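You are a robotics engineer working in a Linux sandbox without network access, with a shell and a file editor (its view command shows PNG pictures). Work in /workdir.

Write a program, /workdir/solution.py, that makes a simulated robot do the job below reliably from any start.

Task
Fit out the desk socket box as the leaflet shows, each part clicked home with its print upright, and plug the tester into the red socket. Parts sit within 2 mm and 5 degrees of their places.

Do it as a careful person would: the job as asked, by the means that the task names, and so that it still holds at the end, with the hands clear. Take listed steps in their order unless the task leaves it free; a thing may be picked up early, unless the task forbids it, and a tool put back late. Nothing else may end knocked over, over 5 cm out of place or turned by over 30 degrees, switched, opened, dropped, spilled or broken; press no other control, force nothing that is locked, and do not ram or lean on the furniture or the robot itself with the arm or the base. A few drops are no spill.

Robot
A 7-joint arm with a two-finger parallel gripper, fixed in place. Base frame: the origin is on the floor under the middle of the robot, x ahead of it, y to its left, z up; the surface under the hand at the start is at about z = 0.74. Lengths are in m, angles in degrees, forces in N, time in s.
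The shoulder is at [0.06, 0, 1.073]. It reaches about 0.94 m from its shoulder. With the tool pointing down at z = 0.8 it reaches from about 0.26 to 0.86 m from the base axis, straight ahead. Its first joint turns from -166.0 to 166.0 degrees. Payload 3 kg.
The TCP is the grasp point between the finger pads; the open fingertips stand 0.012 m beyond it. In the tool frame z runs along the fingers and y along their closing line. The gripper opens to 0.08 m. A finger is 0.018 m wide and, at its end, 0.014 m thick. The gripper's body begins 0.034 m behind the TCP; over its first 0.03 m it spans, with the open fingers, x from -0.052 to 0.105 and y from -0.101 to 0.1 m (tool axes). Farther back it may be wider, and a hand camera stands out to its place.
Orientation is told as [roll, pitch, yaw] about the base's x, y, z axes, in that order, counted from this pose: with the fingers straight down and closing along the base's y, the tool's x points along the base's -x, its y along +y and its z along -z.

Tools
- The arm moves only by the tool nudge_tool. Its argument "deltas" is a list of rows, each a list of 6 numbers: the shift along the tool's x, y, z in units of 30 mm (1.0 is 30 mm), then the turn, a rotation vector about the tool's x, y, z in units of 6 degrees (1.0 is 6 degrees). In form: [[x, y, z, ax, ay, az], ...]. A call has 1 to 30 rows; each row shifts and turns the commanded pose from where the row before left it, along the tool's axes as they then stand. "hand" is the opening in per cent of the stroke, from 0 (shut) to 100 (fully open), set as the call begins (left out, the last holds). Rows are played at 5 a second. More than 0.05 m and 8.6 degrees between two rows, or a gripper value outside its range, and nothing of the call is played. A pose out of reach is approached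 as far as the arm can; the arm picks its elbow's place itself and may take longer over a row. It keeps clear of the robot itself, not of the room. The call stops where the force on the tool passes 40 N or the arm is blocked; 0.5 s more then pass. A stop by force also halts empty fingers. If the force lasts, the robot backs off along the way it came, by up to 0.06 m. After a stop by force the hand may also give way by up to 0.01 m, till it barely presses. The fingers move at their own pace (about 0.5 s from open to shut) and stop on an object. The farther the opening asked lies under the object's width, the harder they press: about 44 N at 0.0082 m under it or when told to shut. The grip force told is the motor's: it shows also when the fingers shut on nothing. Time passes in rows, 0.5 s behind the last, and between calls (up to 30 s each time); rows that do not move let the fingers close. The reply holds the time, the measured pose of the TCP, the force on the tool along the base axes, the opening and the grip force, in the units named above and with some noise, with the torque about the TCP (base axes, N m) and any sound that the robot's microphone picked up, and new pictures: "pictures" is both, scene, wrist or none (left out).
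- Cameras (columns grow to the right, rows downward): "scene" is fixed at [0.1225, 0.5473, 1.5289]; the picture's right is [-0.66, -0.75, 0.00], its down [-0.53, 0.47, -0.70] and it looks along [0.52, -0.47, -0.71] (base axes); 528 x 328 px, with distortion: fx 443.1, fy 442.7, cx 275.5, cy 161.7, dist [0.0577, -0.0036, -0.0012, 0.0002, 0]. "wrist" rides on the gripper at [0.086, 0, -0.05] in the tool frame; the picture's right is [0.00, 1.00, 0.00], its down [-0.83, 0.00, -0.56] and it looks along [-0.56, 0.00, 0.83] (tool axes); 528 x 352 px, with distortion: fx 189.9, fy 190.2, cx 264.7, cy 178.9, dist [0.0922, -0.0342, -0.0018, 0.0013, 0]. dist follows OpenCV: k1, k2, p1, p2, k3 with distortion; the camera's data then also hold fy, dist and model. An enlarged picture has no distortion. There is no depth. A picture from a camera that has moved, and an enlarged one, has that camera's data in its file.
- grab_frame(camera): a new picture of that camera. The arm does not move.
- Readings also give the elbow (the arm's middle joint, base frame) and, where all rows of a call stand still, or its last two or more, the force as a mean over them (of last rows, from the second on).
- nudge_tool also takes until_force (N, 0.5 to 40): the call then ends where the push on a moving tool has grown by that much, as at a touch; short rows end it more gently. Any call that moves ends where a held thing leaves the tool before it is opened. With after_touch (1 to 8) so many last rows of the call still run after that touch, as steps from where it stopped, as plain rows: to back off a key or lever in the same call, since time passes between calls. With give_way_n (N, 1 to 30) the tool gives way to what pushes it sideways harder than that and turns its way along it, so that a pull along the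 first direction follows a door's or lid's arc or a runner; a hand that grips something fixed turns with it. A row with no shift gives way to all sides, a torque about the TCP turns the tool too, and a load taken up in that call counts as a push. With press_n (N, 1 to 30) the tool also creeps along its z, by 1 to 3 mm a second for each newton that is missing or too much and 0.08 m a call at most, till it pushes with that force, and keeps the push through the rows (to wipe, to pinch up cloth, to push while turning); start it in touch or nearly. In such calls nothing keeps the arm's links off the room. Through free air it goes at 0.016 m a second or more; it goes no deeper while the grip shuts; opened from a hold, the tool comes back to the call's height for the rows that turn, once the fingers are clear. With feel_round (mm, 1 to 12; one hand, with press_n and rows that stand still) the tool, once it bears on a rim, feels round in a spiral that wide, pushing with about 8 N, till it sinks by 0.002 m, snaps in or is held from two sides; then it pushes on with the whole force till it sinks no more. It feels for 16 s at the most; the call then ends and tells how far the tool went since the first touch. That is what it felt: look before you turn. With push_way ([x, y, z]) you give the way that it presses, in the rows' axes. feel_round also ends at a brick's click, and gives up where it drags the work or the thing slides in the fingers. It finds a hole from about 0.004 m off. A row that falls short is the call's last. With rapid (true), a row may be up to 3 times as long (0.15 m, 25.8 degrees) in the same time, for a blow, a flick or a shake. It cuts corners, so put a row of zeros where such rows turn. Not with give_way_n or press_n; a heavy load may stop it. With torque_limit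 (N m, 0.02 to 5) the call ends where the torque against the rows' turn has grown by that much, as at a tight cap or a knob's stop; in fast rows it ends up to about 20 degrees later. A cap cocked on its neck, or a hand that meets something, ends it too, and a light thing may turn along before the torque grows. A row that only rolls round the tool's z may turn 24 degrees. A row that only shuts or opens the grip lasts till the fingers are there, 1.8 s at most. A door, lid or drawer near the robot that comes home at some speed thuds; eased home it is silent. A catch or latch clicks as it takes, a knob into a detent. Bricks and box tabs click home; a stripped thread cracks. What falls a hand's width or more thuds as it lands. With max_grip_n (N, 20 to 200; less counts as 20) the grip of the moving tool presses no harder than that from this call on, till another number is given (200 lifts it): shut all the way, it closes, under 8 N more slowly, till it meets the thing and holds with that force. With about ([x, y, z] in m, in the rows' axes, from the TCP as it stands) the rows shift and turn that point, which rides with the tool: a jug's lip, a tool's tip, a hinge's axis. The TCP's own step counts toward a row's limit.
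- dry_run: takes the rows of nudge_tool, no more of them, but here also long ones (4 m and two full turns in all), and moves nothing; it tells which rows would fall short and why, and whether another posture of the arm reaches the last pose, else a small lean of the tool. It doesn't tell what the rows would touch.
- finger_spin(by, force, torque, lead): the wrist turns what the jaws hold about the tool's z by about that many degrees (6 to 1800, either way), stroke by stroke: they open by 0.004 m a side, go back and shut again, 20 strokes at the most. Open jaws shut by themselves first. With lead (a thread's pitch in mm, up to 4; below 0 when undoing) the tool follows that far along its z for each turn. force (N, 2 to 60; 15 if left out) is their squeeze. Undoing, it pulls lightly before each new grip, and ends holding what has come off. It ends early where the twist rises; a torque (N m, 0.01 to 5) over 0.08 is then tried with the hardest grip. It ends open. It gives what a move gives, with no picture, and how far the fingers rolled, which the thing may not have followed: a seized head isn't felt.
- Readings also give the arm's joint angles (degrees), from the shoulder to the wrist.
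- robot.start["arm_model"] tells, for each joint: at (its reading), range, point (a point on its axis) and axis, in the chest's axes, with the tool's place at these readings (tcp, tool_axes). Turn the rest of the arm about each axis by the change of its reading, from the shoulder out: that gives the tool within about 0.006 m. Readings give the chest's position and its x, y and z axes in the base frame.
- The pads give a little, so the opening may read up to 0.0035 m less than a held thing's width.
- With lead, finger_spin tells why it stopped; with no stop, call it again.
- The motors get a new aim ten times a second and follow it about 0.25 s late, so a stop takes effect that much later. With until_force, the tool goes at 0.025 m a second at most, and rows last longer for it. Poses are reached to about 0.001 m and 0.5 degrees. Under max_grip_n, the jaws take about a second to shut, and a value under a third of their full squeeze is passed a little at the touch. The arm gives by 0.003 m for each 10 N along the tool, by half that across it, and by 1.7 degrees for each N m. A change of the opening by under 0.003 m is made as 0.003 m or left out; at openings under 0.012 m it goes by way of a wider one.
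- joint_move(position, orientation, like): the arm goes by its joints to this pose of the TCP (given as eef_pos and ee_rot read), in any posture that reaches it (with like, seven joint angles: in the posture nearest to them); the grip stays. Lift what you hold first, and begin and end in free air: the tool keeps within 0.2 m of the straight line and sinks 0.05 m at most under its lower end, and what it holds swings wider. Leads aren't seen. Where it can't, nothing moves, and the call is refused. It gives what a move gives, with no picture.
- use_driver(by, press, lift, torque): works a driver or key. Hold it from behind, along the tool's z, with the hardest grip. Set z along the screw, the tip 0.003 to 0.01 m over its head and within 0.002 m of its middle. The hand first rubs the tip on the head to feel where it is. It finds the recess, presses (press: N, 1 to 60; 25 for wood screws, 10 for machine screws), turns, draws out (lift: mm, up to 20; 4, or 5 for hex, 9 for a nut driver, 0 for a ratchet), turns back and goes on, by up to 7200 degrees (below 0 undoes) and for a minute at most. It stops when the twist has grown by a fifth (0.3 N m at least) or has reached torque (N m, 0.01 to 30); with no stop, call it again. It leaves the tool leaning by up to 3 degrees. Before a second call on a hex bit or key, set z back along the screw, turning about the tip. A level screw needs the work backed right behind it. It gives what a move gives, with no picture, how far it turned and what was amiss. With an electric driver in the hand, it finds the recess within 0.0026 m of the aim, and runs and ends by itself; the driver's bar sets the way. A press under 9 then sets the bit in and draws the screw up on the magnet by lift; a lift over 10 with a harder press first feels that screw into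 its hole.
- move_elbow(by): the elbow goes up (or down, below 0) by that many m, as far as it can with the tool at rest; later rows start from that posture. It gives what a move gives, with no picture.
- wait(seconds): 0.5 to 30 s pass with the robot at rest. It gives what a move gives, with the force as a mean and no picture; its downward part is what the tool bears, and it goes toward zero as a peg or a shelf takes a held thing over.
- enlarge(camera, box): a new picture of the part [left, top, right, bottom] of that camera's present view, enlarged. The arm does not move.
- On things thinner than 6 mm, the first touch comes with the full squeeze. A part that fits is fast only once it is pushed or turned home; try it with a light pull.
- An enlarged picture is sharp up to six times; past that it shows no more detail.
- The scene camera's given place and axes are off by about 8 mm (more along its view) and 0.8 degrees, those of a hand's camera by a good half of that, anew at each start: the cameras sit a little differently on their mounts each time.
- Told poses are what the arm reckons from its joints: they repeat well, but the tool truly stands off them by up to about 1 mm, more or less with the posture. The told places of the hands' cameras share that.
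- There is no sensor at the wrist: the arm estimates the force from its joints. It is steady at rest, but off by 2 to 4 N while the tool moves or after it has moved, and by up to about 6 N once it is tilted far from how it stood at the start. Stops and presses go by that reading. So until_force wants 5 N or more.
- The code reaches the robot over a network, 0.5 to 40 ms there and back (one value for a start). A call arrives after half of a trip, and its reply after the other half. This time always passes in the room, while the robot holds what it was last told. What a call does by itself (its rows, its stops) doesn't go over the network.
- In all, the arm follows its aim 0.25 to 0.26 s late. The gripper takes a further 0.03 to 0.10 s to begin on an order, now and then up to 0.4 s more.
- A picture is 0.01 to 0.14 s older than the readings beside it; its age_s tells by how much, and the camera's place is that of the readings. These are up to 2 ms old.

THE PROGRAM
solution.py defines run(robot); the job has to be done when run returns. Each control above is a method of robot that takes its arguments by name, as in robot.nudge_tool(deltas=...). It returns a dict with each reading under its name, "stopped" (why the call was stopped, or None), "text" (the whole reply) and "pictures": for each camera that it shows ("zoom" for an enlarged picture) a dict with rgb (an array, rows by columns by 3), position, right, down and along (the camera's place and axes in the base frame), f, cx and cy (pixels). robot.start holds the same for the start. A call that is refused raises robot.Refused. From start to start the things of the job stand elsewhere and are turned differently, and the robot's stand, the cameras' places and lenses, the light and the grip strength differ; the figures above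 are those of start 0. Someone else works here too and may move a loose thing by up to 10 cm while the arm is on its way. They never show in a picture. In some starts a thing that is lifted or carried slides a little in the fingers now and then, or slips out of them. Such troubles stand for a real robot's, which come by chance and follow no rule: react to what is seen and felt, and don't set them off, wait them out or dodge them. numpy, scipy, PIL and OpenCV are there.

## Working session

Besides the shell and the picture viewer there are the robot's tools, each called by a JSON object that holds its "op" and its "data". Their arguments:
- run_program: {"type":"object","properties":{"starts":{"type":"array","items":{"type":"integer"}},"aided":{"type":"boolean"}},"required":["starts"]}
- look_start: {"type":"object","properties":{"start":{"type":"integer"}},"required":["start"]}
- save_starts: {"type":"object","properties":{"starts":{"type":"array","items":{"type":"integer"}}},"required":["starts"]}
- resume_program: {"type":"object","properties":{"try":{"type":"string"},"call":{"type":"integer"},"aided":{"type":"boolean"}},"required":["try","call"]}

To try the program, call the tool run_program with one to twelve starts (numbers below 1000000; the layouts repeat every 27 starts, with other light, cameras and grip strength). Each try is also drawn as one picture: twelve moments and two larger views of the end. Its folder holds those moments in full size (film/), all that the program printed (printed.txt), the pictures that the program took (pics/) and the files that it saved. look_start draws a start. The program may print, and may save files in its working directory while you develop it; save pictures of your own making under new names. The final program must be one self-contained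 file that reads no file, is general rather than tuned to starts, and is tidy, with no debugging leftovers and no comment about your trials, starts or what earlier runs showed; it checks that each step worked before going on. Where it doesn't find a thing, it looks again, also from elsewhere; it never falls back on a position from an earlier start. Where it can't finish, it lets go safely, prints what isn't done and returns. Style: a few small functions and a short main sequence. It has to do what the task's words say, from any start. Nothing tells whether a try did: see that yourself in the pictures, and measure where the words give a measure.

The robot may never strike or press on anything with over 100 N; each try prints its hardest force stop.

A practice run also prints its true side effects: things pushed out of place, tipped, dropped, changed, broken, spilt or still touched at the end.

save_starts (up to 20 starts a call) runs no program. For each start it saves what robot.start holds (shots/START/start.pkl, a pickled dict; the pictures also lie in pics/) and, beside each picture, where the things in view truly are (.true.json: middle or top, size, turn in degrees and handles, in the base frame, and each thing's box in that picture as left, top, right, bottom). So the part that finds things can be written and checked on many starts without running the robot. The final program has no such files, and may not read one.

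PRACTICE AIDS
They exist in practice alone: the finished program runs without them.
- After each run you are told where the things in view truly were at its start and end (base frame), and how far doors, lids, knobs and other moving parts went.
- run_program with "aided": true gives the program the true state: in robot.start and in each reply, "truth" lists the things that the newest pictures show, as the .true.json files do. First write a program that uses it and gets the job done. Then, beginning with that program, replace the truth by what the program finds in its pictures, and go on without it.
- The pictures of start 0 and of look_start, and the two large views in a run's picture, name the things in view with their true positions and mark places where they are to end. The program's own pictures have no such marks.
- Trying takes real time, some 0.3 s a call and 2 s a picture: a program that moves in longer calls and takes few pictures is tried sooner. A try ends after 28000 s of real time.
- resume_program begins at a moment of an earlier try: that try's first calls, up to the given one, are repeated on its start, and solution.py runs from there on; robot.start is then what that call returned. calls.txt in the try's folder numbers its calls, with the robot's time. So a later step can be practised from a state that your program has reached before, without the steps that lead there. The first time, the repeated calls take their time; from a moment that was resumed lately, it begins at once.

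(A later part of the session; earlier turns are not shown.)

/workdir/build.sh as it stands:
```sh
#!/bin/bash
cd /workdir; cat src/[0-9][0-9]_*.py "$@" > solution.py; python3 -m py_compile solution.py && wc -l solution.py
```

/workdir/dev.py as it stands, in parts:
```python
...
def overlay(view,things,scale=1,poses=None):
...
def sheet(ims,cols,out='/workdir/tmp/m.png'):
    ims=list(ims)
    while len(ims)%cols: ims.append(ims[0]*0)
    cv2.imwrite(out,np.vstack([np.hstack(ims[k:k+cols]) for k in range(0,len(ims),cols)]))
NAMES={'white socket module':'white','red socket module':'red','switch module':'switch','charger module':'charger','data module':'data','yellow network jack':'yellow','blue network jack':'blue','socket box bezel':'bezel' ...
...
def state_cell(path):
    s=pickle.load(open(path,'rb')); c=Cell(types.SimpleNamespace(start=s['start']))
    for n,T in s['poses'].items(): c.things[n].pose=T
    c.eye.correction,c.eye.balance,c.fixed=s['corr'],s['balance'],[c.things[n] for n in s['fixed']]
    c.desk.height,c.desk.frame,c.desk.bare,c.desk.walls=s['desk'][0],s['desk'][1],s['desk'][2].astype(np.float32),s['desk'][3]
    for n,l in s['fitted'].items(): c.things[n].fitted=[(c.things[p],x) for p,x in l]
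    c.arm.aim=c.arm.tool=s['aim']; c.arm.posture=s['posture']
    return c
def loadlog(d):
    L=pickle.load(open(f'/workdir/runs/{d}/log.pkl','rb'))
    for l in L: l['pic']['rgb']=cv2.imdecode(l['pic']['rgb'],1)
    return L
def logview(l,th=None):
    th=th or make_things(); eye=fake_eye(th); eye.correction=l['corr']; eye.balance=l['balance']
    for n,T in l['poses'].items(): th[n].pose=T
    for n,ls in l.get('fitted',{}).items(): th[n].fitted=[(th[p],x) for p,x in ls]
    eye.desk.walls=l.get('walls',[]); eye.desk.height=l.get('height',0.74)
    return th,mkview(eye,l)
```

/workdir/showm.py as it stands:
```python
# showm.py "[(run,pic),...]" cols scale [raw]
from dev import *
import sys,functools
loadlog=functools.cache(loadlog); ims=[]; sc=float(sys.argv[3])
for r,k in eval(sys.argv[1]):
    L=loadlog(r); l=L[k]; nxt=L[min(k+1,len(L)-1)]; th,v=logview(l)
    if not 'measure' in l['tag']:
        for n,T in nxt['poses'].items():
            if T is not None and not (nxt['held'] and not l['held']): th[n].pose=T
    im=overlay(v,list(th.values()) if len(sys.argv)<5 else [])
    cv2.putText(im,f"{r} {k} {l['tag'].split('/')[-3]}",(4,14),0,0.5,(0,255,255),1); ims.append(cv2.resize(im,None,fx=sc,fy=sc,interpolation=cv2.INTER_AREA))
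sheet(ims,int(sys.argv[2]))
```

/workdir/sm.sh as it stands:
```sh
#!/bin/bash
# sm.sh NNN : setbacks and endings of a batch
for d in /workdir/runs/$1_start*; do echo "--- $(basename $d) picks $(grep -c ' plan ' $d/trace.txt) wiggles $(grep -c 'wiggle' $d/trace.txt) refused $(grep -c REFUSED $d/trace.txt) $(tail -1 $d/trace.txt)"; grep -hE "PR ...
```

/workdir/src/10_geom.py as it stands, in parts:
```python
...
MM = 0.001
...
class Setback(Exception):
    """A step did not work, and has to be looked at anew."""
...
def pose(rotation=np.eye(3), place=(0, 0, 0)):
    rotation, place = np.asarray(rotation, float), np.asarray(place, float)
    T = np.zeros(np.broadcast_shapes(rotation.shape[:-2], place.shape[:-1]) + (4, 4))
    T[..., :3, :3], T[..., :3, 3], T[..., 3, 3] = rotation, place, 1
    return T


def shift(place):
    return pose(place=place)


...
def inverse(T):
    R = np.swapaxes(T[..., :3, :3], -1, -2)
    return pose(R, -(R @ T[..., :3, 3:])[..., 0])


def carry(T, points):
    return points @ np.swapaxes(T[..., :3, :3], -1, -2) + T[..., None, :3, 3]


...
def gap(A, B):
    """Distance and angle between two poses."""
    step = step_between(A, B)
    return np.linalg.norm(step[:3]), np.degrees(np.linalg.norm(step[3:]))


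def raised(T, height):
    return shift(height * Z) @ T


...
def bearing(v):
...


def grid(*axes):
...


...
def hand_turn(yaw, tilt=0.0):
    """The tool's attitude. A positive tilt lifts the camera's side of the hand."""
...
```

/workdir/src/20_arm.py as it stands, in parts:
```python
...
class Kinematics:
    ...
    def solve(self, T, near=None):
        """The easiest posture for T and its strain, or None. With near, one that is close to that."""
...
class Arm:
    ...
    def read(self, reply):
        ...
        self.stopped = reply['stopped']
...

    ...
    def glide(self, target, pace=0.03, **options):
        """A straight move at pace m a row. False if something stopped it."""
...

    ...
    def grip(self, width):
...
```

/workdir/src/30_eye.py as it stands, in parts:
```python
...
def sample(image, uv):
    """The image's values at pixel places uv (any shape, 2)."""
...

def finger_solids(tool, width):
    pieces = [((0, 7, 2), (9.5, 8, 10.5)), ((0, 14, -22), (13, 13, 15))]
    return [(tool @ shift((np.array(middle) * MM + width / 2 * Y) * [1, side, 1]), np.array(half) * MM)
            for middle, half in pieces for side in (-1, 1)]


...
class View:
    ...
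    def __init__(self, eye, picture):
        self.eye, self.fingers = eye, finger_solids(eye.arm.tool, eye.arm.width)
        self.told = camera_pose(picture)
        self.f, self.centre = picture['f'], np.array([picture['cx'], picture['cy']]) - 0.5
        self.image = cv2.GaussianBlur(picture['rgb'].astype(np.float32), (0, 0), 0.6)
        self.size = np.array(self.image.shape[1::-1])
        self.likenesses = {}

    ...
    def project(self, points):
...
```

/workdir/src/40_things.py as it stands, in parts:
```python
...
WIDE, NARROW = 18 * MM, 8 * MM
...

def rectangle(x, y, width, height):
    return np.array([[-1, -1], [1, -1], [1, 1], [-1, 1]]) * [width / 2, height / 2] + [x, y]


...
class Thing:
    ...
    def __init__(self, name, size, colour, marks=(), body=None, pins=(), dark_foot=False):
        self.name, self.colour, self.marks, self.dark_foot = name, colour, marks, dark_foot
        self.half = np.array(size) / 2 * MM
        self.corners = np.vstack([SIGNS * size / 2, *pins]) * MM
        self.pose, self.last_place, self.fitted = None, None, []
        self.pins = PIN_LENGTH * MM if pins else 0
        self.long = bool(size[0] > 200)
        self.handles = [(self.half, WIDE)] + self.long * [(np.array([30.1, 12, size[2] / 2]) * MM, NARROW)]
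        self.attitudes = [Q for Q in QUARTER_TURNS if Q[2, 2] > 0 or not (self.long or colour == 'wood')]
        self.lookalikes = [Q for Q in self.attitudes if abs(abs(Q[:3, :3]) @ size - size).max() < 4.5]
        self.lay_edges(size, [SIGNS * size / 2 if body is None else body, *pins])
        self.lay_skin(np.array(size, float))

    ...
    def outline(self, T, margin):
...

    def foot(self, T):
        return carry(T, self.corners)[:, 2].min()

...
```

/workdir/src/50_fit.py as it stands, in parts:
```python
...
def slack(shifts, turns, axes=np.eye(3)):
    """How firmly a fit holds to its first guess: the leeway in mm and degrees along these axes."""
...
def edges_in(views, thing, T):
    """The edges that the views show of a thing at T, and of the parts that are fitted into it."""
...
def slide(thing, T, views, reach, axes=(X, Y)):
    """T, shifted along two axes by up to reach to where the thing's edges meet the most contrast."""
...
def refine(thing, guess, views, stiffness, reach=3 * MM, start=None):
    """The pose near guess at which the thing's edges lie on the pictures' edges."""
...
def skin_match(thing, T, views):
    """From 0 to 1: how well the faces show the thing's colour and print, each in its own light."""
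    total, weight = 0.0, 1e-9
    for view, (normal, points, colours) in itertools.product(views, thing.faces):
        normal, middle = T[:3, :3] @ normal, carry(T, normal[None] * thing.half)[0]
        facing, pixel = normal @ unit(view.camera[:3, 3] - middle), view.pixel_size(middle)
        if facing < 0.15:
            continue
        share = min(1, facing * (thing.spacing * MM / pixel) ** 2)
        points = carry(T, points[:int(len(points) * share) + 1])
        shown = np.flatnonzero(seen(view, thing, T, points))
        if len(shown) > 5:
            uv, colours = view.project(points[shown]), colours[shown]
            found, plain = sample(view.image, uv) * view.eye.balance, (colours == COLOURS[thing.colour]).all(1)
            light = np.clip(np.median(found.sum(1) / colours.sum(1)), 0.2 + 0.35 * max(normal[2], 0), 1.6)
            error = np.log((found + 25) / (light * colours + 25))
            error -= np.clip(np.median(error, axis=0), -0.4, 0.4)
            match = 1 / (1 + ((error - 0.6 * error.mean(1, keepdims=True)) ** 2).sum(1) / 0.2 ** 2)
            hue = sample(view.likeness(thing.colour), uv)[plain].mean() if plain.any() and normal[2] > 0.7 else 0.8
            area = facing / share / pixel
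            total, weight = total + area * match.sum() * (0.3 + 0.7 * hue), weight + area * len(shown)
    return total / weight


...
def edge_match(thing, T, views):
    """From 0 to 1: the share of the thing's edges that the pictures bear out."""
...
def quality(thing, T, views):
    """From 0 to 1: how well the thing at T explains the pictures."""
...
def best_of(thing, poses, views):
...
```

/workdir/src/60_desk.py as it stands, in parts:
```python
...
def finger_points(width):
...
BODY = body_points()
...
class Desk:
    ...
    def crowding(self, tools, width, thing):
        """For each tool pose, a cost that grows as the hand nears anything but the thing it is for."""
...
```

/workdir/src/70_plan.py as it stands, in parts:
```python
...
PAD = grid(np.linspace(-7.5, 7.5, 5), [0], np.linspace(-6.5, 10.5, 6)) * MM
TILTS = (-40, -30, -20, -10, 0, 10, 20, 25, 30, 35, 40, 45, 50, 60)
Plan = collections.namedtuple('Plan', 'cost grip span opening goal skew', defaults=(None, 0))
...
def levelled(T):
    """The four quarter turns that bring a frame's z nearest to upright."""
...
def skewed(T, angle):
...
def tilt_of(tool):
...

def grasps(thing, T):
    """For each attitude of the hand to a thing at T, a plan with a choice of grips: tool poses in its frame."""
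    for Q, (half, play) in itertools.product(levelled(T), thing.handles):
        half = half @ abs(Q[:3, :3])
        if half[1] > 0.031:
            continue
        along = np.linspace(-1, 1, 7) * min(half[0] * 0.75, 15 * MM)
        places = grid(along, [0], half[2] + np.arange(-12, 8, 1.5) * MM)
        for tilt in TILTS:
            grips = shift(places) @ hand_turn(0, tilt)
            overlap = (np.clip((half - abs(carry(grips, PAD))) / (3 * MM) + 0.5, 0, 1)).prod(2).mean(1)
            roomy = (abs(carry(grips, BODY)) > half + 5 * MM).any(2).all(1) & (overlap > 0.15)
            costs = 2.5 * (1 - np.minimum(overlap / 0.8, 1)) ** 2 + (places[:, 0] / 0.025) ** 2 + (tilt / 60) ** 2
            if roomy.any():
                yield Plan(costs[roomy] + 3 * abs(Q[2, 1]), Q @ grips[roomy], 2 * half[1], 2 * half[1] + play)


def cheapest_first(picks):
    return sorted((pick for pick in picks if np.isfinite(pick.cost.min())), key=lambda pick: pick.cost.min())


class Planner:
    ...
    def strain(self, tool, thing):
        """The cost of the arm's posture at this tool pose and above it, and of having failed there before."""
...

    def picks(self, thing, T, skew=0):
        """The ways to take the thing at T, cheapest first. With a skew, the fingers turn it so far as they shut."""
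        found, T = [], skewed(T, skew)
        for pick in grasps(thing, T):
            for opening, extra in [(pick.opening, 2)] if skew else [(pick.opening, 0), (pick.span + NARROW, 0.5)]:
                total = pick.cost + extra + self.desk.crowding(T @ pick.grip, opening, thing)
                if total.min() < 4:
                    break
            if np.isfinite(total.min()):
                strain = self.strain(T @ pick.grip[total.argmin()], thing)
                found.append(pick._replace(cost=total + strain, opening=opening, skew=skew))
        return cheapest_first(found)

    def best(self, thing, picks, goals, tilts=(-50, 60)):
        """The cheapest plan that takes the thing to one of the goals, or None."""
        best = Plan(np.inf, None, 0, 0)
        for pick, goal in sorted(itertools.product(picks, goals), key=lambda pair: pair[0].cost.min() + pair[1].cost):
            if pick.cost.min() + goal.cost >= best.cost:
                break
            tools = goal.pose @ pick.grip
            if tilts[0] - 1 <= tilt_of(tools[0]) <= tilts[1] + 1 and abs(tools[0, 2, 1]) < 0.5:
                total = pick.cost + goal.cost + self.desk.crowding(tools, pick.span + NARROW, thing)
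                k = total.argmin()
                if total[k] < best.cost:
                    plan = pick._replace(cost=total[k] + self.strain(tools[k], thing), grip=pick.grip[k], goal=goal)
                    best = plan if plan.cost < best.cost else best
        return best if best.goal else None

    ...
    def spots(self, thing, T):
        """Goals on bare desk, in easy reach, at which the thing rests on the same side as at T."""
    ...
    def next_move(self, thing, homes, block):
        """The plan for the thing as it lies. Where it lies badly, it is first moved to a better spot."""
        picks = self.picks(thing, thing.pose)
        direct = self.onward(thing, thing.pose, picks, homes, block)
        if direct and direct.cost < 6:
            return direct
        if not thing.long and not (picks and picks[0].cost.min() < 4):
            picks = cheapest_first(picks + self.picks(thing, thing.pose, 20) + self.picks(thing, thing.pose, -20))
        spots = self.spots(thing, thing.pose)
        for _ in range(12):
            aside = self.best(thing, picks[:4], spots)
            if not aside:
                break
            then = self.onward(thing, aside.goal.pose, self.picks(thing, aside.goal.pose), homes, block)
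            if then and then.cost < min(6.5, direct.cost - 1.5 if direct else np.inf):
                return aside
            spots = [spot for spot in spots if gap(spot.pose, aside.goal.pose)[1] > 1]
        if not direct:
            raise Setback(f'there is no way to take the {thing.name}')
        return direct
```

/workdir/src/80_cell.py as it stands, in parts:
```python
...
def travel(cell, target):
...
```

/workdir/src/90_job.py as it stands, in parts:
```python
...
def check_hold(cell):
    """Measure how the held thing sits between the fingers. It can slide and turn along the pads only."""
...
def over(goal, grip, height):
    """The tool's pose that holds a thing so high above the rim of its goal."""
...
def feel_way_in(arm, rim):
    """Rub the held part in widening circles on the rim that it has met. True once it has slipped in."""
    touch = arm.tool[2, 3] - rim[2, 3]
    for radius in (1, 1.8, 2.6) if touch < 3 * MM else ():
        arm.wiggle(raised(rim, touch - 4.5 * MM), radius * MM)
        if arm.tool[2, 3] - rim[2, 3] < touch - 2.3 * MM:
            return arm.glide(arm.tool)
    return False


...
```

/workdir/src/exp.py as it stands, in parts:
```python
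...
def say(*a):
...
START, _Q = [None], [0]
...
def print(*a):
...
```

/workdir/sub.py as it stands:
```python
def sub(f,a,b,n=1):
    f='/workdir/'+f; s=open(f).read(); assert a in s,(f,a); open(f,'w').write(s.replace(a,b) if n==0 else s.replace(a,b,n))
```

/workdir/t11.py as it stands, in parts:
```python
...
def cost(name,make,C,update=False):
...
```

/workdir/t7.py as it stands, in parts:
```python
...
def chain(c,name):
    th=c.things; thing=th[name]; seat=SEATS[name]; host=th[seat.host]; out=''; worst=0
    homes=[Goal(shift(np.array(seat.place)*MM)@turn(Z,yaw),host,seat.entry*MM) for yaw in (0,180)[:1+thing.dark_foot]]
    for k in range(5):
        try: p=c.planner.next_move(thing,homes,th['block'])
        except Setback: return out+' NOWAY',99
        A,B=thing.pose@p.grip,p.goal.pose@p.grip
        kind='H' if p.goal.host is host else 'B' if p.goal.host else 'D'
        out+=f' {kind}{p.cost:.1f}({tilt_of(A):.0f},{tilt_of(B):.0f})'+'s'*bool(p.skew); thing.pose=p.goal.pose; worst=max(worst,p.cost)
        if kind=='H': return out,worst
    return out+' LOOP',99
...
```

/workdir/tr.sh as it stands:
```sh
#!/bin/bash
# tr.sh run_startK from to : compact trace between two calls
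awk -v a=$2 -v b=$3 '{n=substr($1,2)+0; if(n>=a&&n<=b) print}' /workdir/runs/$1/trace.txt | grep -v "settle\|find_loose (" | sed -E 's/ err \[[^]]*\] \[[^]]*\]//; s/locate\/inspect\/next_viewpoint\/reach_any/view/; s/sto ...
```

```bash
cd /workdir && ./sm.sh 019; python3 - <<'E'
from dev import *
ims=[]
for r in ['019_start12','019_start10']:
    L=loadlog(r)
    for name in ('white','red'):
        for k,l in enumerate(L):
            if 'check_home' in l['tag'] and l['poses'][name] is not None:
                th,v=logview(l); T=th[name].pose
                if abs(v.project(T[None,:3,3])[0]/v.size-0.5).max()<0.1 and T[2,3]>0.768:
                    g=grid(np.linspace(27,-27,300),np.linspace(-27,27,300),[21])[:,[1,0,2]]*MM
                    ims.append(np.uint8(np.clip(sample(v.image,v.project(carry(T,g))).reshape(300,300,3)[...,::-1]*1.3,0,255))); break
sheet(ims,4)
E
```

```text
--- 019_start10 picks 16 wiggles 1 refused 0 [483] real 480 cpu 51
[323] the blue jack is not where it was. [483] All parts are home, and the tester is plugged in. 
--- 019_start11 picks 19 wiggles 0 refused 0 [579] real 546 cpu 68
[428] there is no way to take the bezel. [579] All parts are home, and the tester is plugged in. 
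--- 019_start12 picks 20 wiggles 4 refused 0 [616] real 593 cpu 64
[99] the held thing left the tool [364] the held thing left the tool [616] All parts are home, and the tester is plugged in. 
--- 019_start13 picks 17 wiggles 3 refused 0 [515] real 504 cpu 62
[261] the yellow jack is not in the fingers as it was taken. [322] the yellow jack is no longer where it was. [515] All parts are home, and the tester is plugged in. 
--- 019_start3 picks 17 wiggles 2 refused 0 [518] real 517 cpu 59
[271] the yellow jack is not in the fingers as it was taken. [274] the held thing left the tool [518] All parts are home, and the tester is plugged in. 
--- 019_start9 picks 17 wiggles 4 refused 0 [531] real 519 cpu 59
[338] the held thing left the tool [531] All parts are home, and the tester is plugged in. 
```

View /workdir/tmp/m.png

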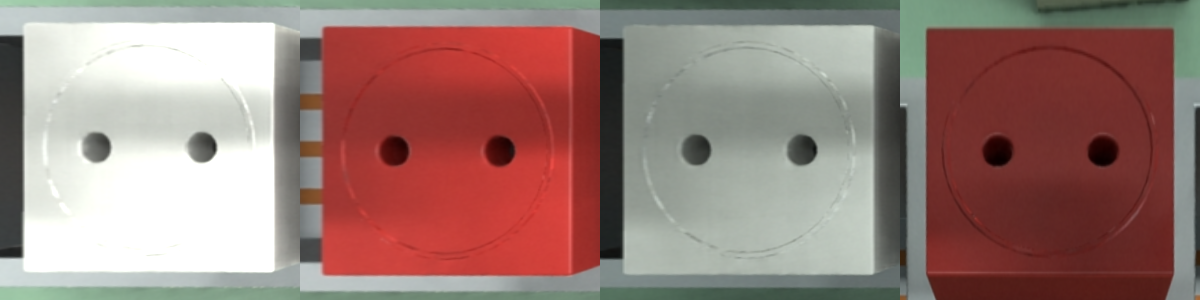

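```bash
cd /workdir && ./tr.sh 019_start3 245 278 150; echo; ./tr.sh 019_start13 243 268 150
```

```text
[245] push_home/sink/follow t355 [512.7 570. 801.7] F [-8.3 -12.1 25.2] w43.9 
[246] push_home/follow t355 [512.7 569.8 802.4] F [0. -2.3 0.6] w43.9 
[247] push_home/sink/follow t359 [512.3 570. 800.5] F [-2. -5.8 3.9] w43.9 snap the force on the tool changed by as much 
[248] push_home/let_go/follow t360 [512.3 570. 800.5] F [-3.9 -8.6 6.5] w43.9 
[249] push_home/let_go/grip t361 [512.2 569.9 800.4] F [0.6 -3.2 1.2] w53.8 
[250] push_home/let_go/follow t362 [512.9 569.4 839.7] F [0.6 -1.4 -3.1] w53.8 
[251] pic 52 check_home
[251] measure switch: d[-0.5 0.7 -2.] tilt 0.3/0 yaw -44.6/-45.0 z 0.774 q0.75 moved [-0.3 -0.1 -0.5]
[251] ==== fit yellow
[252] view/reach/swing t364 [660. 588.3 862.4] F [-1.9 -0.4 0.2] w53.8 
[253] pic 53 recheck
[254] pic 54 inspect
[254] inspect yellow: d[0.3 0.4 -0.5] tilt 90.0/90 yaw -102.8/68.0 z 0.747 q0.84
[254] plan yellow jack cost 5.1 grip [11.8 0. -3.8] span 16 skew 0 tilts 35 35 goal [0.314 0.521 0.746]
[255] take/grip t368 [660.1 588.4 862.4] F [-2.2 -0.8 0.2] w34.9 
[256] take/travel/straight/follow t369 [659.9 588.1 873.6] F [-0.5 0. -1.4] w34.9 
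[257] take/travel/swing t373 [668.7 633. 873.9] F [1.2 2.4 -1.] w34.9 
[258] take/travel/straight/follow t375 [668.7 632.9 808.7] F [-0.1 -1.1 -0.3] w34.9 
[259] pic 55 check_place
[259] measure yellow: d[0.4 0.7 1.2] tilt 90.1/90 yaw -137.0/68.0 z 0.747 q0.73 moved [0.1 0.3 1.8]
[264] take/sink/follow t381 [667.6 633.2 758.9] F [-0.2 0. -0.7] w34.9 
[265] take/grip t382 [668.2 632.5 759.2] F [-0.2 0.3 -1.4] w16.0 
[266] take/sink/follow t384 [669.2 633.3 789.5] F [-0.8 -0.6 -3.] w16.0 
[267] set_down/line_up/travel/straight/follow t385 [668.7 633.3 842.9] F [-0.3 -1.2 -1.8] w16.0 
[268] set_down/line_up/travel/swing t392 [358.3 400.8 989.1] F [1.2 0.5 -0.9] w16.0 
[269] set_down/line_up/travel/swing t395 [311.2 520.4 842.7] F [-0.4 -1.2 0.1] w16.0 
[270] set_down/line_up/travel/straight/follow t397 [311. 519.1 769.] F [-0.4 -1.5 -0.6] w16.0 
[271] pic 56 check_hold
[271] PRINT Setback: the yellow jack is not in the fingers as it was taken.
[272] recover/grip t398 [311. 519.2 769.4] F [-0.5 -1.7 -0.6] w16.0 
[273] recover/travel/straight/follow t399 [310.8 518.9 843.1] F [-0.1 -1.3 -2.4] w16.0 
[274] recover/travel/swing t402 [359.7 403.8 987.] F [0.2 -1.2 0.8] w0.0 thud the held thing left the tool; the commanded pose is now the 
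[274] PRINT Setback: the arm was stopped: the held thing left the tool; the commanded pose is now the measured one.
[275] recover/grip t403 [359.8 404. 986.7] F [0.6 -1.4 0.3] w0.0 
[276] recover/let_go/follow t403 [359.6 404. 985.6] F [0.7 -0.9 0.7] w0.0 
[277] recover/let_go/grip t404 [359.5 403.9 985.6] F [0.5 -1.1 0.9] w10.1 
[278] recover/let_go/follow t406 [359.8 404.2 1026.5] F [0.4 -1.1 -1.9] w10.1 

[243] pic 52 check_home
[243] measure switch: d[0. -1.3 -0.4] tilt 0.4/0 yaw -89.4/-90.0 z 0.774 q0.73 moved [-0.5 -0.1 -0.3]
[243] ==== fit yellow
[244] view/reach/swing t350 [716. -53.7 870.6] F [1.5 -1.5 0.1] w54.1 
[245] pic 53 recheck
[246] pic 54 inspect
[246] inspect yellow: d[-1. -0.9 1.7] tilt 90.0/90 yaw 173.6/-65.0 z 0.747 q0.83
[246] plan yellow jack cost 2.5 grip [11.8 0. 0.] span 16 skew 0 tilts 10 10 goal [0.504 -0.373 0.748]
[247] take/grip t354 [716. -53.2 870.6] F [1.8 -1.5 -0.1] w34.1 
[248] take/travel/swing t356 [727.9 -60.1 838.6] F [0.2 -1.8 1.3] w34.1 
[249] take/travel/straight/follow t357 [728.2 -60.3 811.] F [2.3 -1.6 1.6] w34.1 
[250] pic 55 check_place
[250] measure yellow: d[0.1 -1. 2.3] tilt 90.1/90 yaw 119.4/-65.0 z 0.747 q0.86 moved [1.1 -0. 0.7]
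[255] take/sink/follow t362 [728.9 -60.3 761.2] F [1.6 -1.4 1.3] w34.1 
[256] take/grip t363 [728.9 -60.2 761.3] F [1.6 -1.4 1.2] w15.7 
[257] take/sink/follow t365 [729.3 -61. 791.7] F [0.3 -2.1 1.3] w15.7 
[258] set_down/line_up/travel/straight/follow t366 [729.1 -60.4 844.8] F [1.9 0. -0.1] w15.7 
[259] set_down/line_up/travel/swing t368 [504.3 -372.6 844.1] F [0.3 -2.3 0.4] w15.7 
[260] set_down/line_up/travel/straight/follow t371 [504.4 -373. 771.3] F [2.8 -0.7 1.1] w15.7 
[261] pic 56 check_hold
[261] PRINT Setback: the yellow jack is not in the fingers as it was taken.
[262] recover/grip t372 [504.3 -373.1 771.3] F [2.8 -0.6 1.1] w15.7 
[263] recover/travel/straight/follow t373 [503.8 -373.1 845.5] F [1.3 -1.9 -1.2] w15.7 
[264] recover/travel/swing t375 [729.2 -58.9 844.8] F [2.2 -3.7 -0.2] w15.7 
[265] recover/travel/straight/follow t377 [729.3 -60.8 786.4] F [1. 0.1 0.5] w15.7 
[266] recover/sink/follow t381 [729.9 -60.6 761.2] F [0.1 0.3 1.3] w15.7 the force on the tool changed by as much 
[267] recover/let_go/follow t382 [730. -60.6 761.2] F [0.2 0.4 0.9] w15.7 
[268] recover/let_go/grip t383 [730. -60.6 761.2] F [0.2 0.4 0.9] w25.6 
```

```bash
cd /workdir && ./tr.sh 019_start11 420 480 150 | grep -E "plan|inspect |PRINT|====|pic"
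```

```text
[425] pic 85 check_home
[425] ==== fit bezel
[427] pic 86 recheck
[428] pic 87 inspect
[428] inspect bezel: d[1. 2.1 -0.4] tilt 0.0/0 yaw -32.6/-33.0 z 0.746 q0.93
[428] PRINT Setback: there is no way to take the bezel.
[431] ==== fit bezel
[433] pic 88 recheck
[434] pic 89 inspect
[434] inspect bezel: d[0.7 1.9 -0.8] tilt 0.1/0 yaw -32.6/-33.0 z 0.746 q0.93
[434] plan bezel cost 5.7 grip [0. 9. 12.] span 60 skew 0 tilts 25 25 goal [0.121 0.577 0.746]
[438] pic 90 check_place
[449] pic 91 check_hold
[460] pic 92 recheck
[461] pic 93 inspect
[461] inspect bezel: d[0.2 1.5 -0.4] tilt 0.0/0 yaw 119.8/120.0 z 0.746 q0.92
[461] plan bezel cost 1.4 grip [0. 0. 9.] span 58 skew 0 tilts 0 0 goal [0.368 0.645 0.786]
[464] pic 94 check_place
[469] pic 95 check_place
[480] pic 96 check_hold
```

```bash
cd /workdir && python3 showm.py "[('019_start3',56),('019_start13',56),('019_start11',86)]" 3 0.8
```

```text
(no output)
```

View /workdir/tmp/m.png

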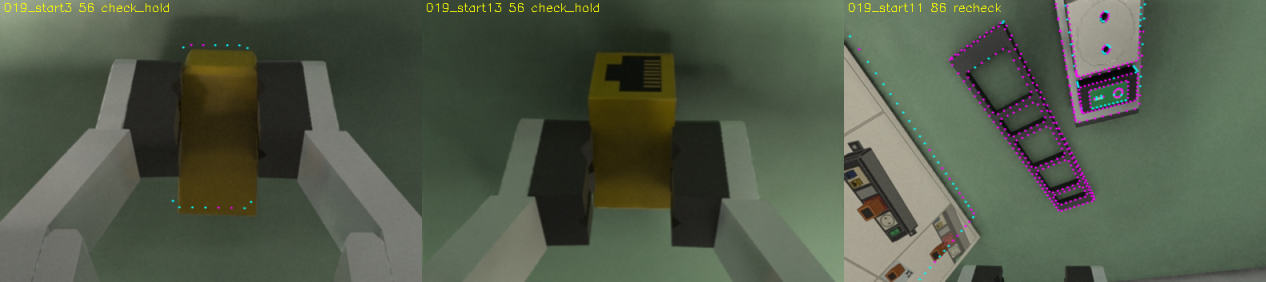

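```bash
cd /workdir && cat > t19.py <<'E'
# check_hold on all logged hold pictures: scores
from dev import *
import sys
res=collections.defaultdict(list); ims=[]
for r in sys.argv[1:]:
    L=loadlog(r)
    for k,l in enumerate(L[:-1]):
        if 'check_hold' in l['tag']:
            th,v=logview(l); t=[x for x in th.values() if x.name==l['held']][0]; key=[n for n in th if th[n] is t][0]
            T0=l['tool']@inverse(l['grip']); t.pose=T0; ax=l['tool'][:3,:3]; lee=slack([5,.5,5],[.5,1,.5],ax)
            q,T=best_of(t,[refine(t,S,[v],lee) for S in (slide(t,T0,[v],8*MM,ax.T[::2]),T0)],[v])
            res[key].append(q)
            if q<0.6:
                print(r,k,key,'q%.2f edge%.2f skin%.2f'%(q,edge_match(t,T,[v]),skin_match(t,T,[v])),sum(len(e.model) for e in edges_in([v],t,T)),((T-T0)[:3,3]@ax*1000).round(1)); t.pose=T; ims.append(overlay(v,[t]))
for k,a in res.items(): print(k,len(a),np.sort(a)[:6].round(2),np.median(a).round(2))
if ims: sheet([cv2.resize(i,None,fx=0.8,fy=0.8,interpolation=cv2.INTER_AREA) for i in ims[:6]],3)
E
python3 t19.py 019_start{3,9,10,11,12,13} 016_start{0,2,6} 017_start5
```

```text
019_start3 56 yellow q0.48 edge0.85 skin0.28 19 [-0.7  1.2 -1. ]
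019_start9 94 tester q0.54 edge0.86 skin0.34 46 [-1.6  0.7 -1.2]
019_start11 56 yellow q0.53 edge0.81 skin0.35 39 [-1.9 -0.7  0.2]
019_start11 101 tester q0.54 edge0.88 skin0.33 82 [ 1.1  1.1 -1. ]
019_start12 45 data q0.57 edge0.58 skin0.55 119 [3.8 0.2 1.6]
019_start13 56 yellow q0.48 edge0.85 skin0.27 53 [0.8 1.2 0.2]
016_start2 68 yellow q0.42 edge0.87 skin0.20 29 [ 0.3  0.6 -1. ]
016_start6 49 switch q0.59 edge0.89 skin0.39 112 [ 0.1  0.2 -0.5]
red 12 [0.72 0.74 0.74 0.75 0.76 0.76] 0.76
white 11 [0.73 0.74 0.75 0.75 0.76 0.77] 0.77
data 17 [0.57 0.72 0.73 0.74 0.75 0.75] 0.75
charger 23 [0.69 0.75 0.76 0.77 0.77 0.77] 0.79
switch 33 [0.59 0.62 0.63 0.71 0.75 0.76] 0.79
yellow 31 [0.42 0.48 0.48 0.53 0.64 0.65] 0.72
blue 23 [0.63 0.68 0.68 0.69 0.69 0.71] 0.74
bezel 17 [0.61 0.67 0.7  0.73 0.74 0.76] 0.81
tester 43 [0.54 0.54 0.63 0.64 0.66 0.67] 0.72
```

View /workdir/tmp/m.png

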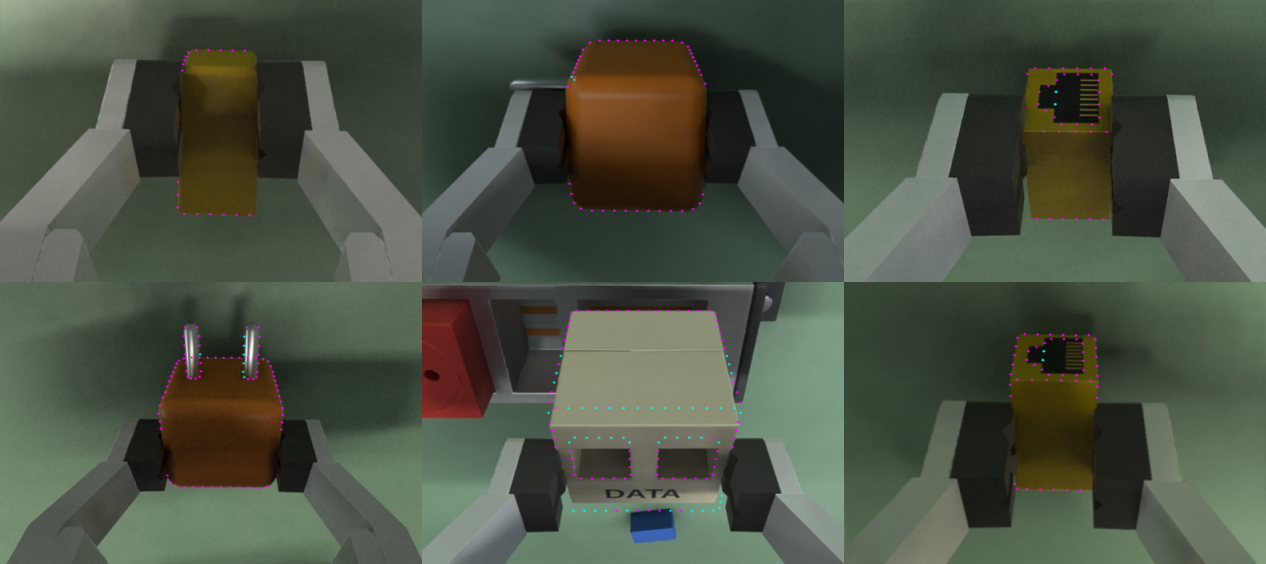

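```bash
cd /workdir && n=$(grep "pic 45 " runs/019_start12/trace.txt | sed -E 's/\[([0-9]+)\].*/\1/'); ./tr.sh 019_start12 $((n-12)) $((n+22)) 160 | grep -v "travel\|let_go"; grep -h "check_hold " runs/019_start*/trace.txt | grep -v pic | sed -E 's/.*check_hold ([a-z]+): d\[([^]]*)\] tilt ([0-9.]+)\/([0-9]+).*/\1 \2 \3 \4/' | awk '{d=$5-$6; if (d>1.6||d<-1.6) print}'
```

```text
[186] pic 44 check_hold
[186] check_hold data: d[-0.2 1.3 -0.1] tilt 0.5/1 yaw -90.1/-90.0 z 0.81 grip [1.3 1.5 25.3] q0.73
[191] line_up/sink/follow t255 [667.1 10.8 829.] F [1.5 -2.1 -1.] w43.8 the force on the tool changed by as much a
[192] line_up/feel_way_in/wiggle/follow t260 [667.6 11.3 828.5] F [-2.1 -1.2 8.5] w43.8 
[193] line_up/feel_way_in/wiggle/follow t266 [668.5 11.4 827.5] F [-1.5 -1.5 4.4] w43.8 
[194] line_up/feel_way_in/wiggle/follow t271 [670.2 11.3 827.3] F [3.5 -0.1 3.1] w43.8 
[198] pic 45 check_hold
[198] check_hold data: d[-0.5 1.1 -0.2] tilt 8.8/8 yaw -89.8/-90.0 z 0.81 grip [1.1 3.7 28.5] q0.78
[203] line_up/sink/follow t279 [668.8 11.3 823.6] F [0.8 -2.8 -1.7] w43.8 
[204] push_home/sink/follow t284 [668.5 11.6 801.5] F [-0.5 -0.9 2.4] w43.8 snap the force on the tool changed by as much 
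[208] pic 46 check_home
[208] measure data: d[0.4 0.7 -0.1] tilt 0.1/0 yaw -90.0/-90.0 z 0.773 q0.76 moved [-0.1 0.2 -0.2]
[208] ==== fit charger
[209] view/reach/swing t295 [540.1 458.6 869.6] F [1.4 0.3 -1.2] w53.9 
[210] pic 47 recheck
[211] pic 48 inspect
[211] inspect charger: d[-0.1 1. 0.5] tilt 90.0/90 yaw 161.9/-69.0 z 0.751 q0.91
[211] plan charger cost 1.5 grip [9.6 0. 10.] span 45 skew 0 tilts 40 -50 goal [0.575 -0.213 0.787]
[212] take/grip t297 [540. 458.7 869.6] F [2. -0.3 -0.9] w62.9 
[215] pic 49 check_place
[215] measure charger: d[0.2 1.8 -0.4] tilt 89.8/90 yaw -78.6/-69.0 z 0.751 q0.92 moved [0.3 0.9 -0.9]
[220] take/sink/follow t308 [581.9 451.9 759.6] F [1.5 -1.3 -2.1] w62.9 
yellow 1.7 2.5 -3.6 118.7 90
tester -0.7 1.4 0.2 89.8 88
```

```bash
cd /workdir && python3 - <<'E'
from sub import sub
sub('src/30_eye.py',"        self.eye, self.fingers = eye, finger_solids(eye.arm.tool, eye.arm.width)","        self.eye, self.tool, self.fingers = eye, eye.arm.tool, finger_solids(eye.arm.tool, eye.arm.width)")
sub('src/50_fit.py',"""            light = np.clip(np.median(found.sum(1) / colours.sum(1)), 0.2 + 0.35 * max(normal[2], 0), 1.6)
""","""            lit = max(normal[2], 0) * (gap(T, view.tool)[0] > 0.035)
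            light = np.clip(np.median(found.sum(1) / colours.sum(1)), 0.2 + 0.35 * lit, 1.6)
""")
sub('src/50_fit.py',"if plain.any() and normal[2] > 0.7 else 0.8","if plain.any() and lit > 0.7 else 0.8")
sub('src/90_job.py',"if touch < 3 * MM else","if touch < 2 * MM else")
E
cat > t19.py <<'E'
# full check_hold on all logged hold pictures against the truth
from dev import *
import sys,dev
res=collections.defaultdict(list); ims=[]
for r in sys.argv[1:]:
    L=loadlog(r)
    for k,l in enumerate(L[:-1]):
        if 'check_hold' in l['tag']:
            th,v=logview(l); t=[x for x in th.values() if x.name==l['held']][0]; key=[n for n in th if th[n] is t][0]
            tr=[x for x in l['truth'] if NAMES.get(x['name'])==key]
            c=types.SimpleNamespace(held=t,grip=l['grip'],arm=v.eye.arm); dev.close_up=lambda *a:v
            try: check_hold(c)
            except Setback as e: print(r,k,e); ims.append(overlay(v,[t])); continue
            T=t.pose; q=quality(t,T,[v]); mid=carry(T,((t.corners.min(0)+t.corners.max(0))/2)[None])[0]
            if not tr: continue
            d=(mid-tr[0]['centre'])*1000; dt=np.degrees(np.arccos(T[2,2]))-tr[0]['tilt']; res[key].append((q,d[2]-(l['height']-0.74)*1000,dt))
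            if q<0.6 or abs(dt)>2: print(r,k,key,'q%.2f edge%.2f skin%.2f'%(q,edge_match(t,T,[v]),skin_match(t,T,[v])),d.round(1),round(dt,1)); ims.append(overlay(v,[t]))
for k,a in res.items(): a=np.array(a); print(k,len(a),np.sort(a[:,0])[:4].round(2),np.median(a[:,0]).round(2),'dz %.2f+-%.2f'%(a[:,1].mean(),a[:,1].std()),'dt %.2f'%a[:,2].std())
if ims: sheet([cv2.resize(i,None,fx=0.8,fy=0.8,interpolation=cv2.INTER_AREA) for i in ims[:6]],3)
E
R="019_start3 019_start9 019_start10 019_start11 019_start12 019_start13 016_start0 016_start2 016_start6 017_start5"; python3 t19.py $R; sed -i 's/pieces = \[((0, 7, 2), (9.5, 8, 10.5)), ((0, 14, -22), (13, 13, 15))\]/pieces = [((0, 8.5, 2), (9.5, 6.5, 10.5)), ((0, 14.5, -22), (13, 12.5, 15))]/' src/30_eye.py; python3 t19.py $R
```

```text
019_start9 94 tester q0.60 edge0.86 skin0.41 [-0.7  1.4  0.2] 1.8
016_start2 109 tester q0.81 edge0.90 skin0.73 [-1.9 -0.4  0.2] -2.6
016_start6 172 tester q0.75 edge0.89 skin0.63 [-0.6  2.4 -0.1] -4.0
red 12 [0.82 0.83 0.84 0.84] 0.84 dz 0.31+-0.30 dt 0.56
white 11 [0.74 0.77 0.81 0.82] 0.85 dz 0.31+-0.32 dt 0.40
data 17 [0.82 0.82 0.82 0.83] 0.84 dz 0.59+-0.41 dt 0.44
charger 23 [0.79 0.81 0.81 0.81] 0.84 dz 0.47+-0.42 dt 0.43
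switch 33 [0.79 0.79 0.8  0.81] 0.83 dz -0.26+-0.50 dt 0.47
yellow 31 [0.6  0.61 0.61 0.63] 0.76 dz 0.94+-0.62 dt 0.51
blue 23 [0.64 0.64 0.64 0.67] 0.79 dz 0.92+-0.61 dt 0.39
bezel 17 [0.66 0.7  0.71 0.74] 0.78 dz 0.33+-0.34 dt 0.33
tester 43 [0.6  0.62 0.62 0.64] 0.75 dz 0.70+-0.38 dt 1.04
019_start9 94 tester q0.59 edge0.84 skin0.41 [-0.6  1.4  0.3] 1.8
016_start2 109 tester q0.79 edge0.91 skin0.68 [ 0.9 -0.3  0.4] -2.5
016_start6 172 tester q0.74 edge0.88 skin0.63 [-0.6  2.4 -0.1] -4.0
red 12 [0.82 0.83 0.84 0.84] 0.84 dz 0.29+-0.30 dt 0.56
white 11 [0.74 0.77 0.82 0.82] 0.85 dz 0.28+-0.32 dt 0.44
data 17 [0.82 0.82 0.82 0.83] 0.84 dz 0.56+-0.41 dt 0.43
charger 23 [0.77 0.79 0.81 0.81] 0.83 dz 0.40+-0.46 dt 0.44
switch 33 [0.79 0.8  0.8  0.8 ] 0.82 dz -0.30+-0.50 dt 0.50
yellow 31 [0.61 0.62 0.63 0.63] 0.77 dz 0.65+-0.62 dt 0.52
blue 23 [0.63 0.64 0.65 0.68] 0.79 dz 0.52+-0.93 dt 0.40
bezel 17 [0.66 0.69 0.7  0.74] 0.77 dz 0.32+-0.34 dt 0.33
tester 43 [0.59 0.62 0.62 0.64] 0.74 dz 0.73+-0.38 dt 1.04
```

```bash
cd /workdir && sed -i 's/pieces = \[((0, 8.5, 2), (9.5, 6.5, 10.5)), ((0, 14.5, -22), (13, 12.5, 15))\]/pieces = [((0, 7, 2), (9.5, 8, 10.5)), ((0, 14, -22), (13, 13, 15))]/' src/30_eye.py; cat > t16.py <<'E'
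from dev import *
import sys
c=state_cell(f'runs/{sys.argv[1]}/state_{sys.argv[2]}.pkl'); t=c.things[sys.argv[2]]
for pick in grasps(t,t.pose):
    tot=pick.cost+c.desk.crowding(t.pose@pick.grip,pick.span+NARROW,t); T=t.pose@pick.grip[tot.argmin()]
    q,s=c.kinematics.solve(T)
    if q is not None: print(round(pick.span*1000),round(bearing(T[:3,1])-90),round(tilt_of(T)),round(tot.min(),1),round(c.planner.strain(T,t),1),end=' | ')
print(len(c.planner.spots(t,t.pose)))
E
python3 t16.py 019_start11 bezel
```

```text
60 57 -40 inf inf | 60 57 -30 inf 0.5 | 60 57 -20 inf 0.3 | 60 -123 25 inf 0.5 | 60 -123 30 inf 0.5 | 60 -123 35 inf 0.7 | 60 -123 40 inf inf | 60 -123 45 inf inf | 60 -123 50 inf inf | 60 -123 60 inf inf | 36
```

```bash
cd /workdir && python3 - <<'E'
from sub import sub
sub('src/40_things.py',"""        self.handles = [(self.half, WIDE)] + self.long * [(np.array([30.1, 12, size[2] / 2]) * MM, NARROW)]
""","""        self.handle = Handle(0, self.half, WIDE)
        self.spare_handles = BEZEL_HANDLES if self.long else [self.handle._replace(skew=skew) for skew in (-20, 20)]
""")
sub('src/40_things.py',"""def rectangle(x, y, width, height):""","""# A piece of a thing to shut the fingers on, so far along its x. With a skew, they turn the thing as they shut.
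Handle = collections.namedtuple('Handle', 'x half play skew', defaults=(0,))
BEZEL_HANDLES = [Handle(x * MM, np.array([32, 29, 6]) * MM, WIDE) for x in (-90, -45, 45, 90)]
BEZEL_HANDLES += [Handle(x * MM, np.array([half, 32, 6]) * MM, NARROW)
                  for x, half in ((-99.3, 22.8), (-53.2, 29.9), (0, 29.8), (41.8, 18.5), (114.5, 7.5))]


def rectangle(x, y, width, height):""")
sub('src/40_things.py',"""    def foot(self, T):""","""    def meets(self, points, margin):
        \"\"\"Whether any point of each row lies within margin of the thing. Its windows are free.\"\"\"
        inside = (abs(points) < self.half + margin).all(-1)
        for low, high in (mark.outline[::2] * MM for mark in self.marks if mark.colour is None):
            inside &= ((points[..., :2] < low + margin) | (points[..., :2] > high - margin)).any(-1)
        return inside.any(-1)

    def foot(self, T):""")
s=open('src/70_plan.py').read()
a=s.index('def grasps('); b=s.index('def cheapest_first')
s=s[:a]+'''def grasps(thing, T, handle):
    """For each attitude of the hand to a thing at T, a plan with a choice of grips: tool poses in its frame."""
    for Q, tilt in itertools.product(levelled(T), TILTS):
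        half, frame = handle.half @ abs(Q[:3, :3]), shift(handle.x * X) @ Q
        span, along = 2 * half[1], np.linspace(-1, 1, 7) * min(half[0] * 0.75, 15 * MM)
        places = grid(along, [0], half[2] + np.arange(-12, 8, 1.5) * MM)
        grips = shift(places) @ hand_turn(0, tilt)
        overlap = (np.clip((half - abs(carry(grips, PAD))) / (3 * MM) + 0.5, 0, 1)).prod(2).mean(1)
        fits = (overlap > 0.15) & ~thing.meets(carry(frame @ grips, BODY), 5 * MM)
        fits &= ~thing.meets(carry(frame @ grips, finger_points(span + handle.play)), 2 * MM)
        costs = 2.5 * (1 - np.minimum(overlap / 0.8, 1)) ** 2 + (places[:, 0] / 0.025) ** 2 + (tilt / 60) ** 2
        costs += 3 * abs(Q[2, 1]) + abs(handle.skew) / 10 + abs(handle.x) / 0.06
        if fits.any() and span < 0.062:
            yield Plan(costs[fits], frame @ grips[fits], span, span + handle.play, skew=handle.skew)


'''+s[b:]
a=s.index('    def picks('); b=s.index('    def best(')
s=s[:a]+'''    def picks(self, thing, T, handle):
        """The ways to take the thing at T by a handle, cheapest first."""
        found, T = [], skewed(T, handle.skew)
        for pick in grasps(thing, T, handle):
            for opening, extra in ((pick.opening, 0), (pick.span + NARROW, np.inf if handle.skew else 0.5)):
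                total = pick.cost + extra + self.desk.crowding(T @ pick.grip, opening, thing)
                if total.min() < 4 or handle.skew:
                    break
            if np.isfinite(total.min()):
                strain = self.strain(T @ pick.grip[total.argmin()], thing)
                found.append(pick._replace(cost=total + strain, opening=opening))
        return cheapest_first(found)

'''.replace("np.inf if handle.skew else 0.5","0.5")+s[b:]
open('src/70_plan.py','w').write(s)
sub('src/70_plan.py',"picks = self.picks(thing, thing.pose)","picks = self.picks(thing, thing.pose, thing.handle)")
sub('src/70_plan.py',"""        if not thing.long and not (picks and picks[0].cost.min() < 4):
            picks = cheapest_first(picks + self.picks(thing, thing.pose, 20) + self.picks(thing, thing.pose, -20))
""","""        for handle in thing.spare_handles if not picks or picks[0].cost.min() > 4 else ():
            picks = cheapest_first(picks + self.picks(thing, thing.pose, handle))
""")
sub('src/70_plan.py',"self.picks(thing, aside.goal.pose), homes","self.picks(thing, aside.goal.pose, thing.handle), homes")
sub('t7.py',"+'s'*bool(p.skew)","+'s'*bool(p.skew)+(f'[{p.grip[0,3]*1000:.0f},{p.span*1000:.0f}]' if thing.long else '')")
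E
cat > t20.py <<'E'
from t7 import *
for d in sys.argv[1:]:
    c=state_cell(f'runs/{d}/state_bezel.pkl'); t0=time.time(); print(d,chain(c,'bezel')[0],'%.0fs'%(time.time()-t0),flush=True)
E
python3 t20.py 019_start{3,9,10,11,12,13} > tmp/a.txt & cd /workdir && python3 t20.py 016_start{0,2,6} 017_start{4,5,7} > tmp/b.txt; wait; cat tmp/a.txt tmp/b.txt
```

```text
019_start3  D2.5(20,20)[0,60] H1.3(0,0)[0,58] 8s
019_start9  D2.8(10,10)[0,60] H1.3(0,-0)[0,58] 8s
019_start10  H1.4(0,0)[0,58] 1s
019_start11  D6.2(30,30)[-53,60] H1.4(0,0)[0,58] 8s
019_start12  H1.3(0,-0)[0,58] 1s
019_start13  H2.6(0,0)[0,58] 1s
016_start0  D2.7(20,20)[0,60] H1.3(0,-0)[0,58] 8s
016_start2  H1.3(0,0)[0,58] 1s
016_start6  H1.3(-0,-0)[0,58] 1s
017_start4  D2.5(20,20)[0,60] H1.3(0,0)[0,58] 7s
017_start5  H1.9(10,10)[-10,58] 1s
017_start7  H3.2(20,20)[-15,58] 1s
```

```bash
cd /workdir && cat > src/x2.py <<'E'
_line_up, _DROPPED, _RNG = line_up, set(), [None]
def line_up(cell, goal):
    arm = cell.arm
    _RNG[0] = rng = _RNG[0] or np.random.default_rng(int(abs(START[0]['eef_pos'][0]) * 1e4) + SEED)
    key = (cell.held.name, goal.host and goal.host.name)
    if goal.host and key not in _DROPPED:
        _DROPPED.add(key)
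        if rng.random() < (0.3 if goal.host.name == 'wooden block' else 0.7):
            travel(cell, shift([*rng.normal(0, 0.016, 2), 0]) @ over(goal, cell.grip, rng.uniform(0.02, 0.04)))
            say('PRINT DROP', *key); arm.grip(0.08 if arm.width > 0.04 else 0.05); arm.glide(raised(arm.aim, 0.02))
            raise Setback('dropped')
    return _line_up(cell, goal)
SEED = 0
E
./build.sh src/exp.py src/x2.py
```

```text
1771 solution.py
```

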